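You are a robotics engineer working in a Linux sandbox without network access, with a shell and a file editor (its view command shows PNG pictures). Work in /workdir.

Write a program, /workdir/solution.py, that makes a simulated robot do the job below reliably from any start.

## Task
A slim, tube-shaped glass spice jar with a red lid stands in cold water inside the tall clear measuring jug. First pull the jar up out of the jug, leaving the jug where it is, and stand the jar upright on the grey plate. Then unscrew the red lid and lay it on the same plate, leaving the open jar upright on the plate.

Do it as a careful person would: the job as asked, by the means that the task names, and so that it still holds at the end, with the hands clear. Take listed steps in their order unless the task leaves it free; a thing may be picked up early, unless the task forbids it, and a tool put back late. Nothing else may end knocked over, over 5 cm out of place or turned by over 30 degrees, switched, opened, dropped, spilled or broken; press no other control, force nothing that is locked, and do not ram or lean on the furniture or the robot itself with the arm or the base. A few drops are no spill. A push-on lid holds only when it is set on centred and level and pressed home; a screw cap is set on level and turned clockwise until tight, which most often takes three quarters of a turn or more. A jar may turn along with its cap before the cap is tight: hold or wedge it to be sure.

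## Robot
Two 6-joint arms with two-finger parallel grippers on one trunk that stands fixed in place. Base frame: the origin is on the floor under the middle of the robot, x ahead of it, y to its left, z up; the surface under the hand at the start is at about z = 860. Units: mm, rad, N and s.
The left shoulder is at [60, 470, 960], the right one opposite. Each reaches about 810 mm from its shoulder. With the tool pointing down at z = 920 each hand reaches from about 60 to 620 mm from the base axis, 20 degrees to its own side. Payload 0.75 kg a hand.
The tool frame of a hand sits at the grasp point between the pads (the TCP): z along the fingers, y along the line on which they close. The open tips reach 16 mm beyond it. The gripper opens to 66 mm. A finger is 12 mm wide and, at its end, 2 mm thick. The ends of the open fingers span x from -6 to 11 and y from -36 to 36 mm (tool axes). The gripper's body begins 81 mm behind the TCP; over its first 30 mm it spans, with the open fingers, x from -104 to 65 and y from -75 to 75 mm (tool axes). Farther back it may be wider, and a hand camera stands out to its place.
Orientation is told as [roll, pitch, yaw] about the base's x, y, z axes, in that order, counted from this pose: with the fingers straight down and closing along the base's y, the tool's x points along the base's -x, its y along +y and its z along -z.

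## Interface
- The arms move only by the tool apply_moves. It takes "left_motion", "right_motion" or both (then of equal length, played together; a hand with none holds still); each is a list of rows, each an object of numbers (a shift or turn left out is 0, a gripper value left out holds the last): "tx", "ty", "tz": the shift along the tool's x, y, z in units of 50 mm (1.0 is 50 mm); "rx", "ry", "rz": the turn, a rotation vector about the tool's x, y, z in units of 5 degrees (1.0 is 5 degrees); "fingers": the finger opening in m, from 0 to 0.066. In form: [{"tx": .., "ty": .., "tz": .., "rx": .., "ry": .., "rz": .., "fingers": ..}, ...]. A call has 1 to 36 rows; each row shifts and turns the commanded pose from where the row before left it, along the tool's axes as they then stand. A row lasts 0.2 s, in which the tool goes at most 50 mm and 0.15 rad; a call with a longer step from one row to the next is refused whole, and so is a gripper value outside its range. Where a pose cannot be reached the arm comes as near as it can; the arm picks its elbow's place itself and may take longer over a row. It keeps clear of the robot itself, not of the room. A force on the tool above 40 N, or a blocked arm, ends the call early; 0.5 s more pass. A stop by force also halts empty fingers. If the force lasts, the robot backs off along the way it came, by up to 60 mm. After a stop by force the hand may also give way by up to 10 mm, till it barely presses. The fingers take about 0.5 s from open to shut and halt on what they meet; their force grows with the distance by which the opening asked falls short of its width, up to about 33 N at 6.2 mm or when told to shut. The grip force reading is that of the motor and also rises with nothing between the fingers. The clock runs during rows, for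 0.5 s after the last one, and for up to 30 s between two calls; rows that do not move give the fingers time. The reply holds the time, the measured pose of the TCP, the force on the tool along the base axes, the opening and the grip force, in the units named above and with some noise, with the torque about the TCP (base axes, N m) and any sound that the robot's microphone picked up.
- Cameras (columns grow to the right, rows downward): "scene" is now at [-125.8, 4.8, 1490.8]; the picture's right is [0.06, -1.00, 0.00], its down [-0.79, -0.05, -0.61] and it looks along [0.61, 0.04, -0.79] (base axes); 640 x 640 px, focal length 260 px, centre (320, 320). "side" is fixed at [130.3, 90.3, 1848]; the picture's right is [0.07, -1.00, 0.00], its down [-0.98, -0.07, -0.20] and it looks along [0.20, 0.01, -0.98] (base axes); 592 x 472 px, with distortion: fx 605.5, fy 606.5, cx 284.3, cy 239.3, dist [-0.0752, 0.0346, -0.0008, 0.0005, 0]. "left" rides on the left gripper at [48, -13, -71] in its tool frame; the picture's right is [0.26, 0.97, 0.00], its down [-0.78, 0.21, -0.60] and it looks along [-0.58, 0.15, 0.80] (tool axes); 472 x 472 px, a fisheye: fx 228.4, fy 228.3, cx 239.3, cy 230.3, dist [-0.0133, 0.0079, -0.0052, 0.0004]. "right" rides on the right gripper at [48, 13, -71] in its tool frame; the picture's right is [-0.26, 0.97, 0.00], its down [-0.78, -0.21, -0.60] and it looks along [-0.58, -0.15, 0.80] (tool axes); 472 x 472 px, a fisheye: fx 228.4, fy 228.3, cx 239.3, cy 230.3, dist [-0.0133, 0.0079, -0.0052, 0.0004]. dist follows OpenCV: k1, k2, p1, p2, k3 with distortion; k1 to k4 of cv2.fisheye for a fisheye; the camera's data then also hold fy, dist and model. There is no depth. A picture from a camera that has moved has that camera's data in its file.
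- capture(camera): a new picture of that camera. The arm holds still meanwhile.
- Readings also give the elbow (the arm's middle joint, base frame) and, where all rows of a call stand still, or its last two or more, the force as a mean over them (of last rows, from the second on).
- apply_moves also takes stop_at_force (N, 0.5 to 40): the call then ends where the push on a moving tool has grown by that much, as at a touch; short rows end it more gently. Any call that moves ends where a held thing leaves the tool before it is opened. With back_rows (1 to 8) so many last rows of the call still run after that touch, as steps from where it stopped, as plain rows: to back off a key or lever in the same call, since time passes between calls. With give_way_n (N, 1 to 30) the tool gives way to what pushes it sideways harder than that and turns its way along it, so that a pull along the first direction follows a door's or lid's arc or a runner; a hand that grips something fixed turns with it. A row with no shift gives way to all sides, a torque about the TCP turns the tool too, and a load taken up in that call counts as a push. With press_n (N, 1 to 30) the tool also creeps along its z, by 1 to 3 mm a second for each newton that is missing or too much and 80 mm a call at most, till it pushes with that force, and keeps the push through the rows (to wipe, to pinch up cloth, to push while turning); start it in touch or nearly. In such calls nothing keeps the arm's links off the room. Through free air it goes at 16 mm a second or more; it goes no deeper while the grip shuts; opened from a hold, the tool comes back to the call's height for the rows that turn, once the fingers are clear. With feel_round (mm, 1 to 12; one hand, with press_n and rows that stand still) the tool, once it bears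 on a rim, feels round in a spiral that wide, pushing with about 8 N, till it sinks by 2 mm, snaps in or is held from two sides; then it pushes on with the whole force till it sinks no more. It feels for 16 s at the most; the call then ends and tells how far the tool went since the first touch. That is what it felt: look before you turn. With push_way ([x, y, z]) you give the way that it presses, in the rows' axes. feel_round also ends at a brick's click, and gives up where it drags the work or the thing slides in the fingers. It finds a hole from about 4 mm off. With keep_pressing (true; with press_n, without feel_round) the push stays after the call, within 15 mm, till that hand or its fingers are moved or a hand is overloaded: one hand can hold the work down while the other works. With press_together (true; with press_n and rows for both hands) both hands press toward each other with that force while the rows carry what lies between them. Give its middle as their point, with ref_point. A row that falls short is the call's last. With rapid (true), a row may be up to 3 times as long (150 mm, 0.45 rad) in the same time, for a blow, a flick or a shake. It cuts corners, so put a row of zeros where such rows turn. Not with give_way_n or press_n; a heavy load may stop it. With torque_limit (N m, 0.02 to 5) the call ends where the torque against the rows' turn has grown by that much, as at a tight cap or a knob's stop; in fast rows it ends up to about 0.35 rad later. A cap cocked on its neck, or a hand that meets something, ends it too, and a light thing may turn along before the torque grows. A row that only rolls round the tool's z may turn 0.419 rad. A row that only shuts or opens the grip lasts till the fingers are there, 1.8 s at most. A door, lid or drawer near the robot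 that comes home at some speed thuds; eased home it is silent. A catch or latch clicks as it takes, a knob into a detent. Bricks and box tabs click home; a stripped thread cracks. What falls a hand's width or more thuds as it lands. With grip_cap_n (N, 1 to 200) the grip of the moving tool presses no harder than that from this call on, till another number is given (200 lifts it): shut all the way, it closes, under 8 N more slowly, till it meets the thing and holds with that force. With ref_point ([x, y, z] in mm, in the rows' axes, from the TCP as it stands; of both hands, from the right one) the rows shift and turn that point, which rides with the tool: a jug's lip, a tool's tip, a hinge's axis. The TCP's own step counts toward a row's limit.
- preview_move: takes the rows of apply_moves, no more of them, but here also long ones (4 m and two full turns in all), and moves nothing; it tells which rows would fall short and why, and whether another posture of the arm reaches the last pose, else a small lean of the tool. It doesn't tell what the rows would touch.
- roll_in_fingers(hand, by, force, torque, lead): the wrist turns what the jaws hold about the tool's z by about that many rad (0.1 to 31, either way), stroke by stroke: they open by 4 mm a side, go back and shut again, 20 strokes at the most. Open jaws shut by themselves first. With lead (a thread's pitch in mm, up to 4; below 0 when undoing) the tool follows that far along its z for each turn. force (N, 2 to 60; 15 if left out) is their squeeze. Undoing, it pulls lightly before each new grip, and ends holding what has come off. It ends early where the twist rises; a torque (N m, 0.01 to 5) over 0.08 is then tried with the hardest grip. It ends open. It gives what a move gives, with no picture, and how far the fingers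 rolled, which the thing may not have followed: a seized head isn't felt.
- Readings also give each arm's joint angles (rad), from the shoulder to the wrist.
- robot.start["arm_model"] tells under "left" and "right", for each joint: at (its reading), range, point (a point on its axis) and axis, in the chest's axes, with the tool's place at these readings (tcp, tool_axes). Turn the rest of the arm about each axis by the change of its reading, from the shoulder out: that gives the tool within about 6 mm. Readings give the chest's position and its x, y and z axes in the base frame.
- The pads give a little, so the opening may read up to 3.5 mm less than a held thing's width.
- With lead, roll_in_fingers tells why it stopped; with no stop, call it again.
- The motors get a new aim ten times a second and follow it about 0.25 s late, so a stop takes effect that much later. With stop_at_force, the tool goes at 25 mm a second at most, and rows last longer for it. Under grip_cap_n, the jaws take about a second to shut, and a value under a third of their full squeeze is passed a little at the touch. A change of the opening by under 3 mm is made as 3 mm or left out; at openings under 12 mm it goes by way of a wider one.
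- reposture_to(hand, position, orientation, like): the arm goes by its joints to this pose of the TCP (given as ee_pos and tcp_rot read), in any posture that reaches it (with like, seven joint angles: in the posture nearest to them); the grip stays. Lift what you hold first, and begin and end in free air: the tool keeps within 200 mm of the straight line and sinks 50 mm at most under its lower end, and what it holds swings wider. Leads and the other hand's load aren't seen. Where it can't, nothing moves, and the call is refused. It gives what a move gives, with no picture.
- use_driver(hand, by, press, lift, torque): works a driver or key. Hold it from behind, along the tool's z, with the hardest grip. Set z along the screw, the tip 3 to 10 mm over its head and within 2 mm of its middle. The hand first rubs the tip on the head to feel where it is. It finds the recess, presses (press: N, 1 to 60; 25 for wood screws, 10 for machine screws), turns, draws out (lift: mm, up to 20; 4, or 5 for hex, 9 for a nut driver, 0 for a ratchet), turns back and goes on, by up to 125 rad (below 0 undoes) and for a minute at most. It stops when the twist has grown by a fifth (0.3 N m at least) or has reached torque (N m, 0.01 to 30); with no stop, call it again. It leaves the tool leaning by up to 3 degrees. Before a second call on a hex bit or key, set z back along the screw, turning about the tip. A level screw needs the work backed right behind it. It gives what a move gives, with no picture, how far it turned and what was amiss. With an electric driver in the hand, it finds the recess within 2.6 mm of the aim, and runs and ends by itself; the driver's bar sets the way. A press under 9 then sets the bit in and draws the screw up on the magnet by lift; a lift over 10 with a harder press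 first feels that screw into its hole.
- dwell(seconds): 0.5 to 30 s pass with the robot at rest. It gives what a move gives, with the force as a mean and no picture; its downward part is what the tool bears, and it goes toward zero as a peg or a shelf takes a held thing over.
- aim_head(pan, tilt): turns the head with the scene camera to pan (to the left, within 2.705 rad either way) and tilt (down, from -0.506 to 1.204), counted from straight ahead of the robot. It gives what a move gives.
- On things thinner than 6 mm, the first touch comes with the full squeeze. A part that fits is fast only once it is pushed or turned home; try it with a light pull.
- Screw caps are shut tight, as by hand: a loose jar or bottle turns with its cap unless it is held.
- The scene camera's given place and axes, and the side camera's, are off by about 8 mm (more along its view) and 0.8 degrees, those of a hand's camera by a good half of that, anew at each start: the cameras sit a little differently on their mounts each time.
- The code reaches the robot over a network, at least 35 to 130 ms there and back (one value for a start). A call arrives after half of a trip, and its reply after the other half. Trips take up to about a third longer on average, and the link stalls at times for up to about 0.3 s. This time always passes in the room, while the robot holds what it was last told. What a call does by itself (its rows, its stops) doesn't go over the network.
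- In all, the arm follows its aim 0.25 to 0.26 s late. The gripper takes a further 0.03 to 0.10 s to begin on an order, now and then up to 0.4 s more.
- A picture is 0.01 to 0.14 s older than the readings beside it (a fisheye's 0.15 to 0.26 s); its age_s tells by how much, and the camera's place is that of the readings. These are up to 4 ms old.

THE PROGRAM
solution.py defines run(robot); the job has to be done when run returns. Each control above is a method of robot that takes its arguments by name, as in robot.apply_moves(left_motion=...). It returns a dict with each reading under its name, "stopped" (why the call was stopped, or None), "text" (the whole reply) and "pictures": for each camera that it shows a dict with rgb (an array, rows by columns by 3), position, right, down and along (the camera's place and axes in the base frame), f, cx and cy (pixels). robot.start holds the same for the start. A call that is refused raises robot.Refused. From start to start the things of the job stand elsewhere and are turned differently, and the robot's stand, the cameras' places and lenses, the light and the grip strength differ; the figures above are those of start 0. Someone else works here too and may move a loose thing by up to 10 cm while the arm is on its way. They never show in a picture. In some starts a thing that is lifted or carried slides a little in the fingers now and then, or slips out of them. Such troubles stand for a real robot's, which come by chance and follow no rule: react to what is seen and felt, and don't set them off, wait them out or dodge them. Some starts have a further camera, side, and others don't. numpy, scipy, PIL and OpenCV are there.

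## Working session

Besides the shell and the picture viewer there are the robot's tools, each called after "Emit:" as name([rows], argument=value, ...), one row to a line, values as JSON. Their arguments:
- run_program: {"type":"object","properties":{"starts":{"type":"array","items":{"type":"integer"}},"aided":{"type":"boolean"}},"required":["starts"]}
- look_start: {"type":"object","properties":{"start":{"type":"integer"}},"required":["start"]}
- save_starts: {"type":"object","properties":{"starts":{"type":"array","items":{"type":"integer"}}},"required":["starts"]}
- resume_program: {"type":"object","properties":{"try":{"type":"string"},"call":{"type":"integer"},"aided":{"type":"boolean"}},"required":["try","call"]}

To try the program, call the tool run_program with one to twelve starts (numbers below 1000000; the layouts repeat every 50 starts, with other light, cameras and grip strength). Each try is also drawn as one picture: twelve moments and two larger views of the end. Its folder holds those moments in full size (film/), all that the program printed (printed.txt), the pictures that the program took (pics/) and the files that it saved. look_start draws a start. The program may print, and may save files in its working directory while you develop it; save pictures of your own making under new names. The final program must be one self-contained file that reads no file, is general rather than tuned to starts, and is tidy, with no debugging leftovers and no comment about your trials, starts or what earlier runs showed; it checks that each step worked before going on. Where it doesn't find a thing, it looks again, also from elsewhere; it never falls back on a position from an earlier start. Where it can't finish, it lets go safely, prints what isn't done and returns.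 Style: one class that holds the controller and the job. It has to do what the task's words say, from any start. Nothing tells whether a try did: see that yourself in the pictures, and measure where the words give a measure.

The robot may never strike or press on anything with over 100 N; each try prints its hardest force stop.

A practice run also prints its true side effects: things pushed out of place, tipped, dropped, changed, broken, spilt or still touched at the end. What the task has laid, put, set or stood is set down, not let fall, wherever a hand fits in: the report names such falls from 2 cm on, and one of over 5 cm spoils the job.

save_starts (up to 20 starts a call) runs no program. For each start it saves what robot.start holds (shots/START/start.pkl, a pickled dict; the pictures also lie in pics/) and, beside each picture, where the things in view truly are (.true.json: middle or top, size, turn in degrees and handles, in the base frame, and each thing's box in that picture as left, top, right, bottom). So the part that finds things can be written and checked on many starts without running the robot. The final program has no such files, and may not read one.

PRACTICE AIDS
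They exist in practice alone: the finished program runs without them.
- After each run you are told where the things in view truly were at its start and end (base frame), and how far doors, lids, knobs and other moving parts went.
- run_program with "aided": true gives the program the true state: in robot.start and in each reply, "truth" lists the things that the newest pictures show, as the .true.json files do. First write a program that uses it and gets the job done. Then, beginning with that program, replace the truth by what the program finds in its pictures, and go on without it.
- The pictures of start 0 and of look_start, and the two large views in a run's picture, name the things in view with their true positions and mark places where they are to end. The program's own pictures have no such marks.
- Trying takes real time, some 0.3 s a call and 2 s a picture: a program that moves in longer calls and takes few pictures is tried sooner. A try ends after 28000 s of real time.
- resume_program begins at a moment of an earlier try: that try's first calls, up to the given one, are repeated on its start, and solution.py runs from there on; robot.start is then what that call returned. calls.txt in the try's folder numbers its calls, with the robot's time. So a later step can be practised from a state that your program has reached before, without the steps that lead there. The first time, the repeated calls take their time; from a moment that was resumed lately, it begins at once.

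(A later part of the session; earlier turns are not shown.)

```bash
cd /workdir && cat mk.sh && wc -l src/core.py src/job.py && cat src/core.py
```

```text
cat src/core.py src/job.py > src/whole.py; cat src/whole.py src/devbase.py src/$1.py > solution.py; python3 -m py_compile solution.py
  554 src/core.py
  513 src/job.py
 1067 total
"""Pull the spice jar out of the jug, stand it on the plate, unscrew its lid and lay the lid beside it.

Lengths are in mm, angles in rad. A pose is (position, axes). A jar is (middle of the lid's top, axis).
"""
from types import SimpleNamespace

import cv2
import numpy as np
from scipy.ndimage import map_coordinates
from scipy.optimize import least_squares
from scipy.spatial.transform import Rotation

HANDS = ("left", "right")
UP = np.array([0.0, 0.0, 1.0])
TOOL_DOWN = np.diag([-1.0, 1.0, -1.0])

# The things. Round shapes are rings of (depth under the lid's top, radius).
JAR_HEIGHT, LID_HEIGHT, THREAD_PITCH = 103.0, 18.0, 4.0
LID = ((0.0, 17.8), (1.5, 19.3), (18.0, 19.3))
SPICE = ((96.0, 20.5), (99.7, 20.2))
JUG_FLOOR_Z, JUG_RIM_Z, WATER_DEPTH, WATER_RADIUS = 864.0, 1005.0, 57.0, 52.0
PLATE_RADIUS, PLATE_FLOOR_Z, PLATE_RIM_Z = 99.7, 866.5, 880.0
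WORK_AREA, WORK_RADIUS, LYING_Z = np.array([430.0, 0.0, 0.0]), 480.0, 888.0

# The robot. Finger edges are (from, to, samples, bright side) in the tool's axes, with the fingers shut.
LINK, ARM_REACH, WRIST_TO_TCP, PAD_X = 303.0, 570.0, 200.0, 3.6
CARRY_Z, BODY_DEPTH, JUG_LEAN, STROKE = JUG_RIM_Z + 28, 30.0, 0.1, 5.5
FINGER_EDGES = (
    ((-1.2, 0.2, 16.0), (-21.4, 5.7, -40.0), 16, 1),
    ((8.4, 2.4, 16.0), (14.8, 15.4, -15.0), 12, -1),
    ((7.0, 0.2, 16.0), (0.2, 0.2, 16.0), 5, 1),
)
CAMERA_PLACE, CAMERA_CORNER = np.array([48.2, -12.8, -71.2]), np.array([65.0, 0.0, -85.0])
CAMERA_AXES = np.array([[0.2562, 0.9666, 0.0], [-0.7758, 0.2056, -0.5966], [-0.5767, 0.1529, 0.8026]])
COMPASS = np.exp(2j * np.pi * np.arange(60) / 60).view(float).reshape(-1, 2)


def norm(v):
    return np.linalg.norm(v, axis=-1)


def unit(v):
    return v / norm(v)[..., None]


def turn(rotvec):
    return Rotation.from_rotvec(rotvec).as_matrix()


def turn_between(a, b):
    return Rotation.from_matrix(b @ a.T).as_rotvec()


def nearest_rotation(m):
    u, _, vt = np.linalg.svd(m)
    return u @ vt


def leaning(heading, lean, axis=UP):
    """Tool axes that point down along an axis, with the tips swung toward the heading by lean."""
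    y = unit(np.cross(axis, heading))
    z = np.cross(y, axis) * np.sin(lean) - axis * np.cos(lean)
    return np.column_stack([np.cross(y, z), y, z])


def pads_at(point, axes):
    return point - PAD_X * axes[:, 0], axes


def ring(centre, radius, axis=UP, count=90):
    a = unit(np.cross(axis, [0.3, 0.9, 0.1]))
    t = np.linspace(0, 2 * np.pi, count, endpoint=False)[:, None]
    return centre + radius * (np.cos(t) * a + np.sin(t) * np.cross(axis, a))


def sample(image, uv):
    return map_coordinates(image, [uv[..., 1], uv[..., 0]], order=1, mode="nearest")


def to_pixels(view, local):
    k = view.dist
    if view.fisheye:
        r = np.hypot(local[..., 0], local[..., 1]) + 1e-9
        t = np.arctan2(r, local[..., 2])
        bent = t * np.polyval([k[3], k[2], k[1], k[0], 1.0], np.minimum(t, 1.6) ** 2)
        return local[..., :2] * (bent / r)[..., None] * view.f + view.centre
    x, y = np.moveaxis(local[..., :2] / np.maximum(local[..., 2:], 1e-6), -1, 0)
    r2 = x * x + y * y
    gain = np.polyval([k[4], k[1], k[0], 1.0], np.minimum(r2, 1.5))
    bent = [x * gain + 2 * k[2] * x * y + k[3] * (r2 + 2 * x * x),
            y * gain + 2 * k[3] * x * y + k[2] * (r2 + 2 * y * y)]
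    return np.stack(bent, -1) * view.f + view.centre


def project(view, points):
    return to_pixels(view, (points - view.position) @ view.axes)


def rays(view, uv):
    wanted = (np.asarray(uv, float) - view.centre) / view.f
    flat = wanted.copy()
    for _ in range(10):
        if view.fisheye:
            t = norm(flat)[..., None] + 1e-9
            local = np.concatenate([flat * np.sin(t) / t, np.cos(t)], -1)
        else:
            local = np.concatenate([flat, np.ones_like(flat[..., :1])], -1)
        flat += wanted - (to_pixels(view, local) - view.centre) / view.f
    return unit(local) @ view.axes.T


def on_level(view, uv, z):
    way = rays(view, uv)
    return view.position + way * (z - view.position[2]) / np.minimum(way[..., 2:], -1e-3)


def outline(view, top, axis, shape):
    """The outermost pixel of a round shape in each direction of the compass."""
    uv = project(view, np.vstack([ring(top - axis * depth, radius, axis) for depth, radius in shape]))
    return uv[(uv @ COMPASS.T).argmax(0)]


def red_edge(view, rim, gap):
    """How well rims lie on the edge of something red, across a gap that points outward."""
    return np.clip(sample(view.red, rim - gap) - sample(view.red, rim + gap), -0.1, 0.25).mean(-1)


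def robust_fit(misses, start, doubt):
    """Parameters that make most of the misses small, each held toward zero as far as its doubt is small."""
    def costs(change):
        miss = misses(change)
        return np.r_[np.sign(miss) * np.sqrt(np.log1p(miss ** 2)), change / doubt]
    return least_squares(costs, start, x_scale=np.minimum(doubt, 10.0)).x


class Unfinished(Exception):
    pass


class JarJob:
    def __init__(self, robot):
        self.robot = robot
        self.state = dict(robot.start)
        self.fixed_cameras = {camera: np.array(picture["position"], float)
                              for camera, picture in robot.start["pictures"].items() if camera not in HANDS}
        self.plate = self.jug = self.plumb = self.lid_offset = self.seat = self.worker = self.holder = None
        self.stood, self.lid_off, self.failures = False, False, 0
        self.arm = {}
        for hand, side in zip(HANDS, (1, -1)):
            flip = np.array([1, side, 1])
            self.arm[hand] = SimpleNamespace(
                side=side, other=HANDS[side > 0], load=None, load_height=None, calibrated=False,
                shoulder=np.add(robot.start["chest position"], robot.start["arm_model"][hand]["point"][1]),
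                camera_place=CAMERA_PLACE * flip,
                camera_axes=nearest_rotation((CAMERA_AXES * flip * [[side], [1], [1]]).T))
            self.forget_aim(hand)

    # ---- Moving

    def call(self, control, **args):
        reply = getattr(self.robot, control)(**args)
        self.state.update(reply)
        return reply

    def pose(self, hand):
        axes = Rotation.from_euler("xyz", self.state[hand + "_tcp_rot"]).as_matrix() @ TOOL_DOWN
        return np.array(self.state[hand + "_ee_pos"], float), axes

    def opening(self, hand):
        return self.state[hand + "_opening"]

    def forget_aim(self, hand):
        arm = self.arm[hand]
        arm.aim, arm.lead, arm.twist = self.pose(hand), np.zeros(3), np.eye(3)

    def aim_for(self, hand, position, axes):
        """The command that brings the soft arm to a pose."""
        arm = self.arm[hand]
        return position + arm.lead, arm.twist @ axes

    def rows(self, hand, aims, step):
        position, axes = self.arm[hand].aim
        rows = []
        for goal, goal_axes in aims:
            spin = turn_between(axes, goal_axes)
            count = int(max(norm(goal - position) / step, norm(spin) / 0.12)) + 1
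            for _ in range(count):
                values = np.r_[axes.T @ (goal - position) / 50, np.degrees(axes.T @ spin) / 5] / count
                rows.append(dict(zip(("tx", "ty", "tz", "rx", "ry", "rz"), values.tolist())))
                axes = turn(spin / count) @ axes
            position = goal
        self.arm[hand].aim = position, axes
        return rows

    def play(self, hand, rows, **options):
        for first in range(0, len(rows), 36):
            reply = self.call("apply_moves", **{hand + "_motion": rows[first:first + 36]}, **options)
            trouble = reply["stopped"] or next((key for key in reply if "out of reach" in key), None)
            if trouble:
                self.forget_aim(hand)
                raise Unfinished(trouble)

    def move(self, hand, path, step=25.0):
        self.play(hand, self.rows(hand, [self.aim_for(hand, *pose) for pose in path], step))

    def wound_back(self, hand, position, axes):
        """A command from which every joint reaches the given one with its friction taken up the same way."""
        shoulder, wrist = self.arm[hand].shoulder, position - WRIST_TO_TCP * axes[:, 2]
        span, hinge = wrist - shoulder, np.cross(UP, self.outward(hand, wrist))
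        elbow = shoulder + span / 2 + np.sqrt(max(LINK ** 2 - span @ span / 4, 0)) * unit(np.cross(span, hinge))
        fold = 0.022 if axes[2, 2] > -0.5 else -0.022
        lift = 0.028 + 0.035 * norm(span[:2]) / 1000
        for point, spin in ((wrist, -0.01 * hinge), (elbow, fold * hinge), (shoulder, -lift * hinge), (shoulder, 0.01 * UP)):
            position, axes = point + turn(spin) @ (position - point), turn(spin) @ axes
        return position, axes

    def settle(self, hand, position, axes, within=2.0, step=25.0, via=()):
        """Go to a pose, and correct the command until the hand really is there."""
        arm = self.arm[hand]
        for _ in range(4):
            aim = self.aim_for(hand, position, axes)
            rows = self.rows(hand, [self.aim_for(hand, *pose) for pose in via] + [self.wound_back(hand, *aim)], step)
            self.play(hand, rows + [{}, {}] + self.rows(hand, [aim], 10.0) + [{}])
            now, now_axes = self.pose(hand)
            arm.lead, arm.twist, via = aim[0] - now, aim[1] @ now_axes.T, ()
            if norm(arm.lead) > 45:
                self.forget_aim(hand)
                raise Unfinished(f"the {hand} arm is held up")
            if norm(now - position) < within and norm(turn_between(now_axes, axes)) < 0.025:
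                return

    def ease_to(self, hand, position, axes):
        """Go a short way to a pose where there is no room to overshoot, and make up for what falls short."""
        self.move(hand, [(position, axes)], 8.0)
        for _ in range(2):
            short = np.clip(position - self.pose(hand)[0], -4, [4, 4, 0])
            if norm(short) > 2.0:
                self.arm[hand].lead += short
                self.move(hand, [(position, axes)], 4.0)

    def swing(self, hand, position, axes):
        """Go by the joints: the only way between pointing down and pointing sideways, past the straight wrist."""
        like = np.array(self.state[hand + "_joint angles"]) * [1, 1, 0, 1, 0, 0, 0]
        orientation = Rotation.from_matrix(axes @ TOOL_DOWN).as_euler("xyz")
        stopped = self.call("reposture_to", hand=hand, position=position.tolist(),
                            orientation=orientation.tolist(), like=like.tolist())["stopped"]
        self.forget_aim(hand)
        if stopped:
            raise Unfinished(stopped)
        self.arm[hand].aim = position, axes

    def fingers(self, hand, width, force=200):
        self.play(hand, [{"fingers": width / 1000}, {}], grip_cap_n=force)

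    def outward(self, hand, point):
        return unit((point - self.arm[hand].shoulder) * [1, 1, 0])

    def distance(self, hand, point):
        return norm((point - self.arm[hand].shoulder)[:2])

    def drawn_in(self, hand, point, distance):
        """The point, drawn toward the shoulder until it lies within a distance of it."""
        return point - self.outward(hand, point) * max(self.distance(hand, point) - distance, 0)

    def nearest_hand(self, point):
        return min(HANDS, key=lambda hand: self.distance(hand, point))

    def sideways(self, hand):
        return self.state[hand + "_joint angles"][5] < 0.3

    def reaching(self, hand, point, axes, tool_point=(PAD_X, 0, 0)):
        """The pose with a point of the tool at a place, tilted toward the shoulder as far as the arm's reach needs."""
        hinge = np.cross(self.outward(hand, point), UP)
        for tilt in np.arange(0, 1.0, 0.01):
            tilted = turn(hinge * tilt) @ axes
            position = point - tilted @ tool_point
            if norm(position - WRIST_TO_TCP * tilted[:, 2] - self.arm[hand].shoulder) < ARM_REACH:
                return position, tilted
        raise Unfinished(f"the {hand} hand does not reach far enough")

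    def from_above(self, hand, point, lean=0.0, axis=UP):
        return self.reaching(hand, point, leaning(self.outward(hand, point), lean, axis))

    def rest_pose(self, hand):
        return self.from_above(hand, self.arm[hand].shoulder + [200, -110 * self.arm[hand].side, 160])

    def turning_pose(self, hand, toward):
        return self.from_above(hand, self.arm[hand].shoulder + self.outward(hand, toward) * 270 + UP * 150)

    def rise(self, hand):
        """Draw a hand that points down straight up, off what is between its fingers and out of the jug."""
        position, axes = self.pose(hand)
        places = position + np.outer((0.15, 0.4, 0.7, 1), UP * max(65, JUG_RIM_Z + 60 - position[2]))
        path = [self.reaching(hand, place, axes, np.zeros(3)) for place in places]
        self.move(hand, path + [self.from_above(hand, places[-1])], 15.0)

    def back_off(self, hand):
        """Draw a hand that points sideways back, off what is between its fingers."""
        position, axes = self.pose(hand)
        back = np.clip(self.distance(hand, position) - 320, 0, 100) * self.outward(hand, position)
        self.move(hand, [(position + UP * 8, axes), (position - back + UP * 25, axes)], 15.0)

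    def withdraw(self, hand):
        """Take an empty hand to its place of rest."""
        if self.sideways(hand):
            if self.pose(hand)[0][2] < 1050:
                self.back_off(hand)
                position, axes = self.pose(hand)
                self.move(hand, [(np.array([*position[:2], 1035]), axes)], 15.0)
            self.swing(hand, *self.turning_pose(hand, self.pose(hand)[0]))
        elif self.pose(hand)[0][2] < 1090:
            self.rise(hand)
        self.move(hand, [self.rest_pose(hand)], 35.0)

    # ---- Seeing

    def look(self, camera):
        return self.make_view(camera, self.robot.capture(camera=camera)["pictures"][camera])

    def make_view(self, camera, picture):
        rgb = np.asarray(picture["rgb"], np.float32)
        r, g, b = np.moveaxis(cv2.GaussianBlur(rgb, (0, 0), 0.8), -1, 0)
        orange, crimson = np.maximum(g - b, 0), np.maximum(b - g, 0)
        view = SimpleNamespace(
            camera=camera, rgb=rgb, grey=(r + g + b) / 3, red=np.maximum(r - g - orange - 8 * crimson, 0) / (r + 40),
            hidden=np.pad(np.zeros_like(r[2:, 2:]), 1, constant_values=1),
            fisheye=picture.get("model") == "fisheye", dist=picture.get("dist", np.zeros(5)),
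            f=np.array([picture["f"], picture.get("fy", picture["f"])]), centre=np.array([picture["cx"], picture["cy"]]),
            position=np.array(picture["position"], float),
            axes=nearest_rotation(np.array([picture["right"], picture["down"], picture["along"]], float).T))
        if camera in HANDS:
            arm, (position, axes) = self.arm[camera], self.pose(camera)
            if not arm.calibrated and not arm.load:
                self.calibrate(view)
            view.position, view.axes = position + axes @ arm.camera_place, axes @ arm.camera_axes
            view.hidden = np.maximum(view.hidden, self.own_hand(view))
        return view

    def own_hand(self, view):
        """The pixels of a hand camera that show its own hand, or nothing."""
        arm = self.arm[view.camera]
        mask = np.ones(view.grey.shape, np.uint8)
        cv2.circle(mask, tuple(view.centre.astype(int).tolist()), 243, 0, -1)
        blade = [(-1.2, 0, 16), (8.4, 0, 16), (8.4, 2.4, 16), (14.8, 15.4, -15), (20, 5, -30), (20, 22, -30), (-24, 6, -46)]
        knuckle = [(x, y, z) for x, z in ((21, -31), (29, -40), (29, -50), (22, -66), (-24, -66), (-24, -46)) for y in (5.5, 27)]
        parts = [np.add(part, [0, self.opening(view.camera) / 2, 0]) * [1, side, 1] for part in (blade, knuckle) for side in (-1, 1)]
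        parts.append(np.array([(x, y, z) for x in (-24, 20) for y in (-75, 75) for z in (-64, -66)]))
        parts.append(np.array([(x, y, z) for x in (-104, 0) for y in (-75, 75) for z in (-66, -110)]))
        for corners in parts:
            lines = np.linspace(corners[:, None], corners[None], 12).reshape(12, -1, 3)
            uv = np.round(to_pixels(view, (lines - arm.camera_place) @ arm.camera_axes)).astype(np.int32)
            part = np.zeros_like(mask)
            cv2.polylines(part, list(np.ascontiguousarray(uv.transpose(1, 0, 2))), False, 1)
            cv2.drawContours(mask, cv2.findContours(part, cv2.RETR_EXTERNAL, cv2.CHAIN_APPROX_SIMPLE)[0], -1, 1, -1)
        return cv2.dilate(mask, np.ones((7, 7), np.uint8))

    def calibrate(self, view):
        """Find where a camera sits on its hand from the edges of the fingers."""
        arm = self.arm[view.camera]
        points, ways, signs = [], [], []
        for side in (-1, 1):
            for a, b, count, sign in FINGER_EDGES:
                a, b = (np.add(p, [0, self.opening(view.camera) / 2, 0]) * [1, side, 1] for p in (a, b))
                points.append(np.linspace(a, b, count + 1)[1:])
                ways += [unit(b - a)] * count
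                signs += [-side * sign] * count
        points, nominal = np.vstack(points), CAMERA_PLACE * [1, arm.side, 1]

        def pixels(place, shift=0.0):
            return to_pixels(view, (points + shift - place[..., None, :]) @ arm.camera_axes)

        along = unit(pixels(nominal, np.array(ways)) - pixels(nominal))
        out = along[:, ::-1] * [1, -1] * np.array(signs)[:, None]
        light, span = np.log(view.grey + 30), np.arange(-13.0, 13.1)
        places = nominal + np.stack(np.meshgrid(span, span, span), -1).reshape(-1, 3)
        uv = pixels(places)
        place = places[np.clip(sample(light, uv + 2.5 * out) - sample(light, uv - 2.5 * out), -0.3, 0.5).sum(1).argmax()]
        for _ in range(2):
            probes = pixels(place)[:, None] + out[:, None] * np.arange(-4, 4.1, 0.25)[:, None]
            rise = sample(view.grey, probes + 0.7 * out[:, None]) - sample(view.grey, probes - 0.7 * out[:, None])
            edges, seen = probes[np.arange(len(probes)), rise.argmax(1)], rise.max(1) > 10
            fit = least_squares(lambda p: ((edges - pixels(p)) * out).sum(1) * seen, place, loss="cauchy", f_scale=0.5)
            place = fit.x
        if np.mean(seen & (np.abs(fit.fun) < 1.0)) > 0.7:
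            arm.camera_place, arm.calibrated = place, True

    def red_blobs(self, view, place, within):
        """Places at the height of a given one where a red patch has the size of the lid, the nearest first."""
        found = []
        for level in (0.25, 0.12):
            for patch in cv2.findContours((view.red > level).astype(np.uint8), cv2.RETR_LIST, cv2.CHAIN_APPROX_NONE)[0]:
                hull = cv2.moments(cv2.convexHull(patch))
                if hull["m00"] > 25:
                    centre = np.array([hull["m10"], hull["m01"]]) / hull["m00"]
                    top = on_level(view, centre, place[2] - LID_HEIGHT / 2) + UP * LID_HEIGHT / 2
                    area = cv2.contourArea(outline(view, top, UP, LID).astype(np.float32))
                    if 0.4 * area < hull["m00"] < 1.7 * area and all(norm(top - other) > 8 for other in found):
                        found.append(top)
        found = [top for top in found if norm(top - place) < within and self.distance(self.nearest_hand(top), top) < 720]
        return sorted(found, key=lambda top: norm(top - place))

    def nudged(self, view, point, rim, facing, spread):
        """The point, shifted across the view so that the facing part of its rim lies on the edge of something red."""
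        distance = norm(point - view.position)
        scale = view.f[0] / distance
        span = np.linspace(-spread, spread, 2 * int(spread) + 1) * scale
        shifts = np.stack(np.meshgrid(span, span), -1).reshape(-1, 1, 2)
        best = red_edge(view, rim[facing] + shifts, max(2.0 * scale, 1.5) * COMPASS[facing]).argmax()
        middle = project(view, point)
        before, after = rays(view, [middle, middle + shifts[best, 0]])
        return point + distance * (after - before)

    def fit_red(self, view, top, axis, shape, height_doubt, sway=0.001):
        """Fit a round shape to red edges: its top, its axis and the share of its free outline that agrees."""
        def placed(change):
            return top + change[:3], turn([*change[3:], 0]) @ axis

        def misses(change):
            return ((edges - outline(view, *placed(change), shape)) * COMPASS).sum(1)

        change, scale = np.zeros(5), view.f[0] / norm(top - view.position)
        doubt = np.array([12, 12, height_doubt, sway, sway])
        for reach in (5.0, 3.0, 1.5):
            offsets = np.linspace(-1, 1, 61)[:, None] * max(reach * scale, 2.5)
            probes = outline(view, *placed(change), shape)[:, None] + COMPASS[:, None] * offsets
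            fall = sample(view.red, probes - COMPASS[:, None]) - sample(view.red, probes + COMPASS[:, None])
            edges = probes[np.arange(len(probes)), fall.argmax(1)]
            free = sample(view.hidden, edges) == 0
            seen = free & (fall.max(1) > 0.04)
            change = robust_fit(lambda c: misses(c) * seen / max(0.5, 0.15 * reach * scale), change, doubt)
        return *placed(change), np.sum(seen & (np.abs(misses(change)) < 1.3)) / max(free.sum(), 25)

    def see_lid(self, view, guesses):
        """The top and the axis of a lid close to the hand, from the guess at them that fits best, or None."""
        fits = [self.fit_red(view, self.nudged(view, top, outline(view, top, axis, LID), slice(None), 12.0), axis, LID, 8)
                for top, axis in guesses]
        top, axis, share = max(fits, key=lambda fit: fit[2])
        return (top, axis) if share > 0.55 else None

    def spot_lid(self, view, place, within):
        """The top and the axis of the upright lid at about the height of a place, within a distance of it, or None."""
        best, best_score = None, 1.15
        for blob in self.red_blobs(view, place, within):
            guess = self.nudged(view, blob, outline(view, blob, UP, LID), slice(None), 12.0)
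            top, axis, share = self.fit_red(view, guess, UP, LID, 8, sway=0.4)
            rim = outline(view, top, axis, LID)
            inside, outside = (np.median(sample(view.red, rim + (rim - rim.mean(0)) * gap)) for gap in (-0.25, 0.3))
            score = share + 2 * inside - 8 * outside
            if score > best_score:
                best, best_score = guess, score
        if best is not None:
            return self.fit_red(view, best, UP, LID, 8 if norm(best - view.position) < 165 else 0.5)[:2]

    def see_jar(self, view, top, axis, spread, least_share=0.4):
        """The whole jar near where it is expected, seen from its side by its lid and its spice, or None."""
        for reach in (spread, 6.0):
            foot = top - axis * JAR_HEIGHT
            upper = COMPASS @ (project(view, top) - project(view, foot)) > 0
            rim = outline(view, top, axis, LID + SPICE)
            top, foot = self.nudged(view, top, rim, upper, reach), self.nudged(view, foot, rim, ~upper, reach + 5)
            scale, axis = np.clip(JAR_HEIGHT / norm(top - foot), 0.85, 1.15), unit(top - foot)
            top = view.position + (top - view.position) * scale
        top, axis, share = self.fit_red(view, top, axis, LID + SPICE, 8, sway=0.05)
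        return (top, axis) if share > least_share else None

    def spot_fallen(self, view, place, within):
        """The jar lying near a place, or None: two red ends, of which the spice is the more orange."""
        def orange(middle):
            uv = project(view, np.array([ring(middle, radius) for radius in (5, 10, 15, 20)]))
            r, g, b = (sample(view.rgb[..., k], uv) for k in range(3))
            return np.average((g - b) / np.maximum(r - g, 20), weights=sample(view.red, uv) ** 2 + 1e-9)

        ways = np.pad(COMPASS, ((0, 0), (0, 1)))
        for blob in self.red_blobs(view, place * [1, 1, 0] + UP * (LYING_Z + LID_HEIGHT / 2), within):
            end = blob - UP * LID_HEIGHT / 2
            red = sample(view.red, project(view, end + ways[:, None] * np.arange(75, 101, 5)[:, None]))
            axis = -ways[red.sum(1).argmax()]
            seen = self.see_jar(view, end + axis * LID_HEIGHT / 2, axis, 12.0, least_share=0.8)
            if seen and abs(seen[0][2] - LYING_Z) < 45:
                top, axis = seen
                foot = top - axis * JAR_HEIGHT
                return seen if orange(foot + axis * 8) > orange(top - axis * 8) else (foot, -axis)

    def see_water(self, view, top):
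        """The middle of the water's surface round the jar, by its dark edge, or None."""
        span = np.arange(-45, 46, 1.5)
        centres = top + np.stack(np.meshgrid(span, span, -WATER_DEPTH), -1).reshape(-1, 3)
        rings = np.array([ring(0, WATER_RADIUS + offset, count=48) for offset in (-1.5, 2)])
        uv = project(view, centres[:, None, None] + rings)
        light = sample(np.log(view.grey + 30), uv)
        rise = (light[:, 1] - light[:, 0]) * (sample(view.hidden, uv).max(1) == 0)
        best = np.clip(rise, -0.03, 0.1).sum(1).argmax()
        return centres[best] if np.mean(rise[best] > 0.025) > 0.65 else None

    def sees_mouth(self, view, top):
        """Whether the open jar's mouth, a ring of glints, shows near where it is expected."""
        span = np.arange(-16, 17, 2.0)
        shifts = np.stack(np.meshgrid(span, span, 0), -1).reshape(-1, 1, 1, 3)
        rings = np.array([ring(top, radius, count=36) for radius in range(12, 21)])
        light = sample(np.log(view.grey + 30), project(view, rings + shifts))
        return np.mean(np.ptp(light, axis=1) > 0.1, axis=1).max() > 0.7

    def round_places(self, view, near, spread):
        """The places at the height of the plate's rim that look most like a circle of its size."""
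        span = np.arange(-spread - 130, spread + 130, 3.0)
        grid = np.dstack([*np.meshgrid(near[0] + span, near[1] + span), np.full((len(span),) * 2, PLATE_RIM_Z)])
        uv = project(view, grid)
        light = cv2.GaussianBlur(sample(np.log(view.grey + 30), uv), (0, 0), 0.8)
        slope = cv2.Sobel(light, cv2.CV_64F, 1, 0) + 1j * cv2.Sobel(light, cv2.CV_64F, 0, 1)
        edges = slope ** 2 / (np.abs(slope) ** 2 + 0.15 ** 2) * (sample(view.hidden, uv) == 0)
        steps = np.arange(-120, 121, 3.0)
        spoke = steps + 1j * steps[:, None]
        band = np.exp(-0.5 * ((np.abs(spoke) - PLATE_RADIUS) / 3) ** 2)
        kernel = band * np.exp(2j * np.angle(spoke)) / band.sum()
        score = sum(cv2.filter2D(part(edges), -1, part(kernel)) for part in (np.real, np.imag))
        peaks = (score == cv2.dilate(score, np.ones((9, 9)))) & (norm((grid - near)[..., :2]) < spread)
        return grid[peaks][np.argsort(-score[peaks])[:4]]

    def fit_plate(self, view, centre):
        """Fit the plate's rim: its middle, and the share of it that has an edge and plain grey inside."""
        def rim(change, radius=PLATE_RADIUS):
            return project(view, ring(centre + change[:3], radius, turn([*change[3:], 0]) @ UP))

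        def misses(change):
            return ((edges - rim(change)) * out).sum(1)

        doubt = np.array([300, 300, 5, 0.04, 0.04] if view.camera in HANDS else [300, 300, 2, 0.003, 0.003])
        light, change = np.log(view.grey + 30), np.zeros(5)
        for reach in (12.0, 6.0, 3.0):
            points = rim(change)
            out = unit(np.roll(points, 1, 0) - np.roll(points, -1, 0))[:, ::-1] * [1, -1]
            reaches = np.maximum(np.abs(((rim(change, PLATE_RADIUS + reach) - points) * out).sum(1)), 2)
            probes = points[:, None] + out[:, None] * np.outer(reaches, np.linspace(-1, 1, 41))[..., None]
            contrast = np.abs(sample(light, probes + out[:, None]) - sample(light, probes - out[:, None]))
            edges = probes[np.arange(len(probes)), contrast.argmax(1)]
            free = sample(view.hidden, edges) == 0
            seen = free & (contrast.max(1) > 0.04)
            change = robust_fit(lambda c: misses(c) * seen / 0.7, change, doubt)
        good = seen & (np.abs(misses(change)) < 1.0)
        inside = np.array([rim(change, radius) for radius in (55, 70, 90)])
        colour = np.stack([sample(view.rgb[..., k], inside) for k in range(3)])
        tone, around = sample(light, inside), sample(light, rim(change, PLATE_RADIUS + 18))
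        if good.any():
            usual = np.median(tone[:, good])
            plain = (np.ptp(colour, axis=0) < 0.3 * colour.max(0) + 5) & (np.abs(tone - usual) < 0.17)
            good &= (plain.sum(0) >= 2) & (0.05 < np.percentile(around[good], 85) - usual < 1.0)
        return centre + change[:3], good.sum() / max(free.sum(), 65)

    def see_plate(self, view, near, spread=140, least_share=0.3):
        """The middle of the plate's floor, or None."""
        fits = [self.fit_plate(view, centre) for centre in self.round_places(view, near, spread)]
        centre, share = max(fits, key=lambda fit: fit[1], default=(None, 0))
        return centre - UP * (PLATE_RIM_Z - PLATE_FLOOR_Z) if share > least_share else None
```

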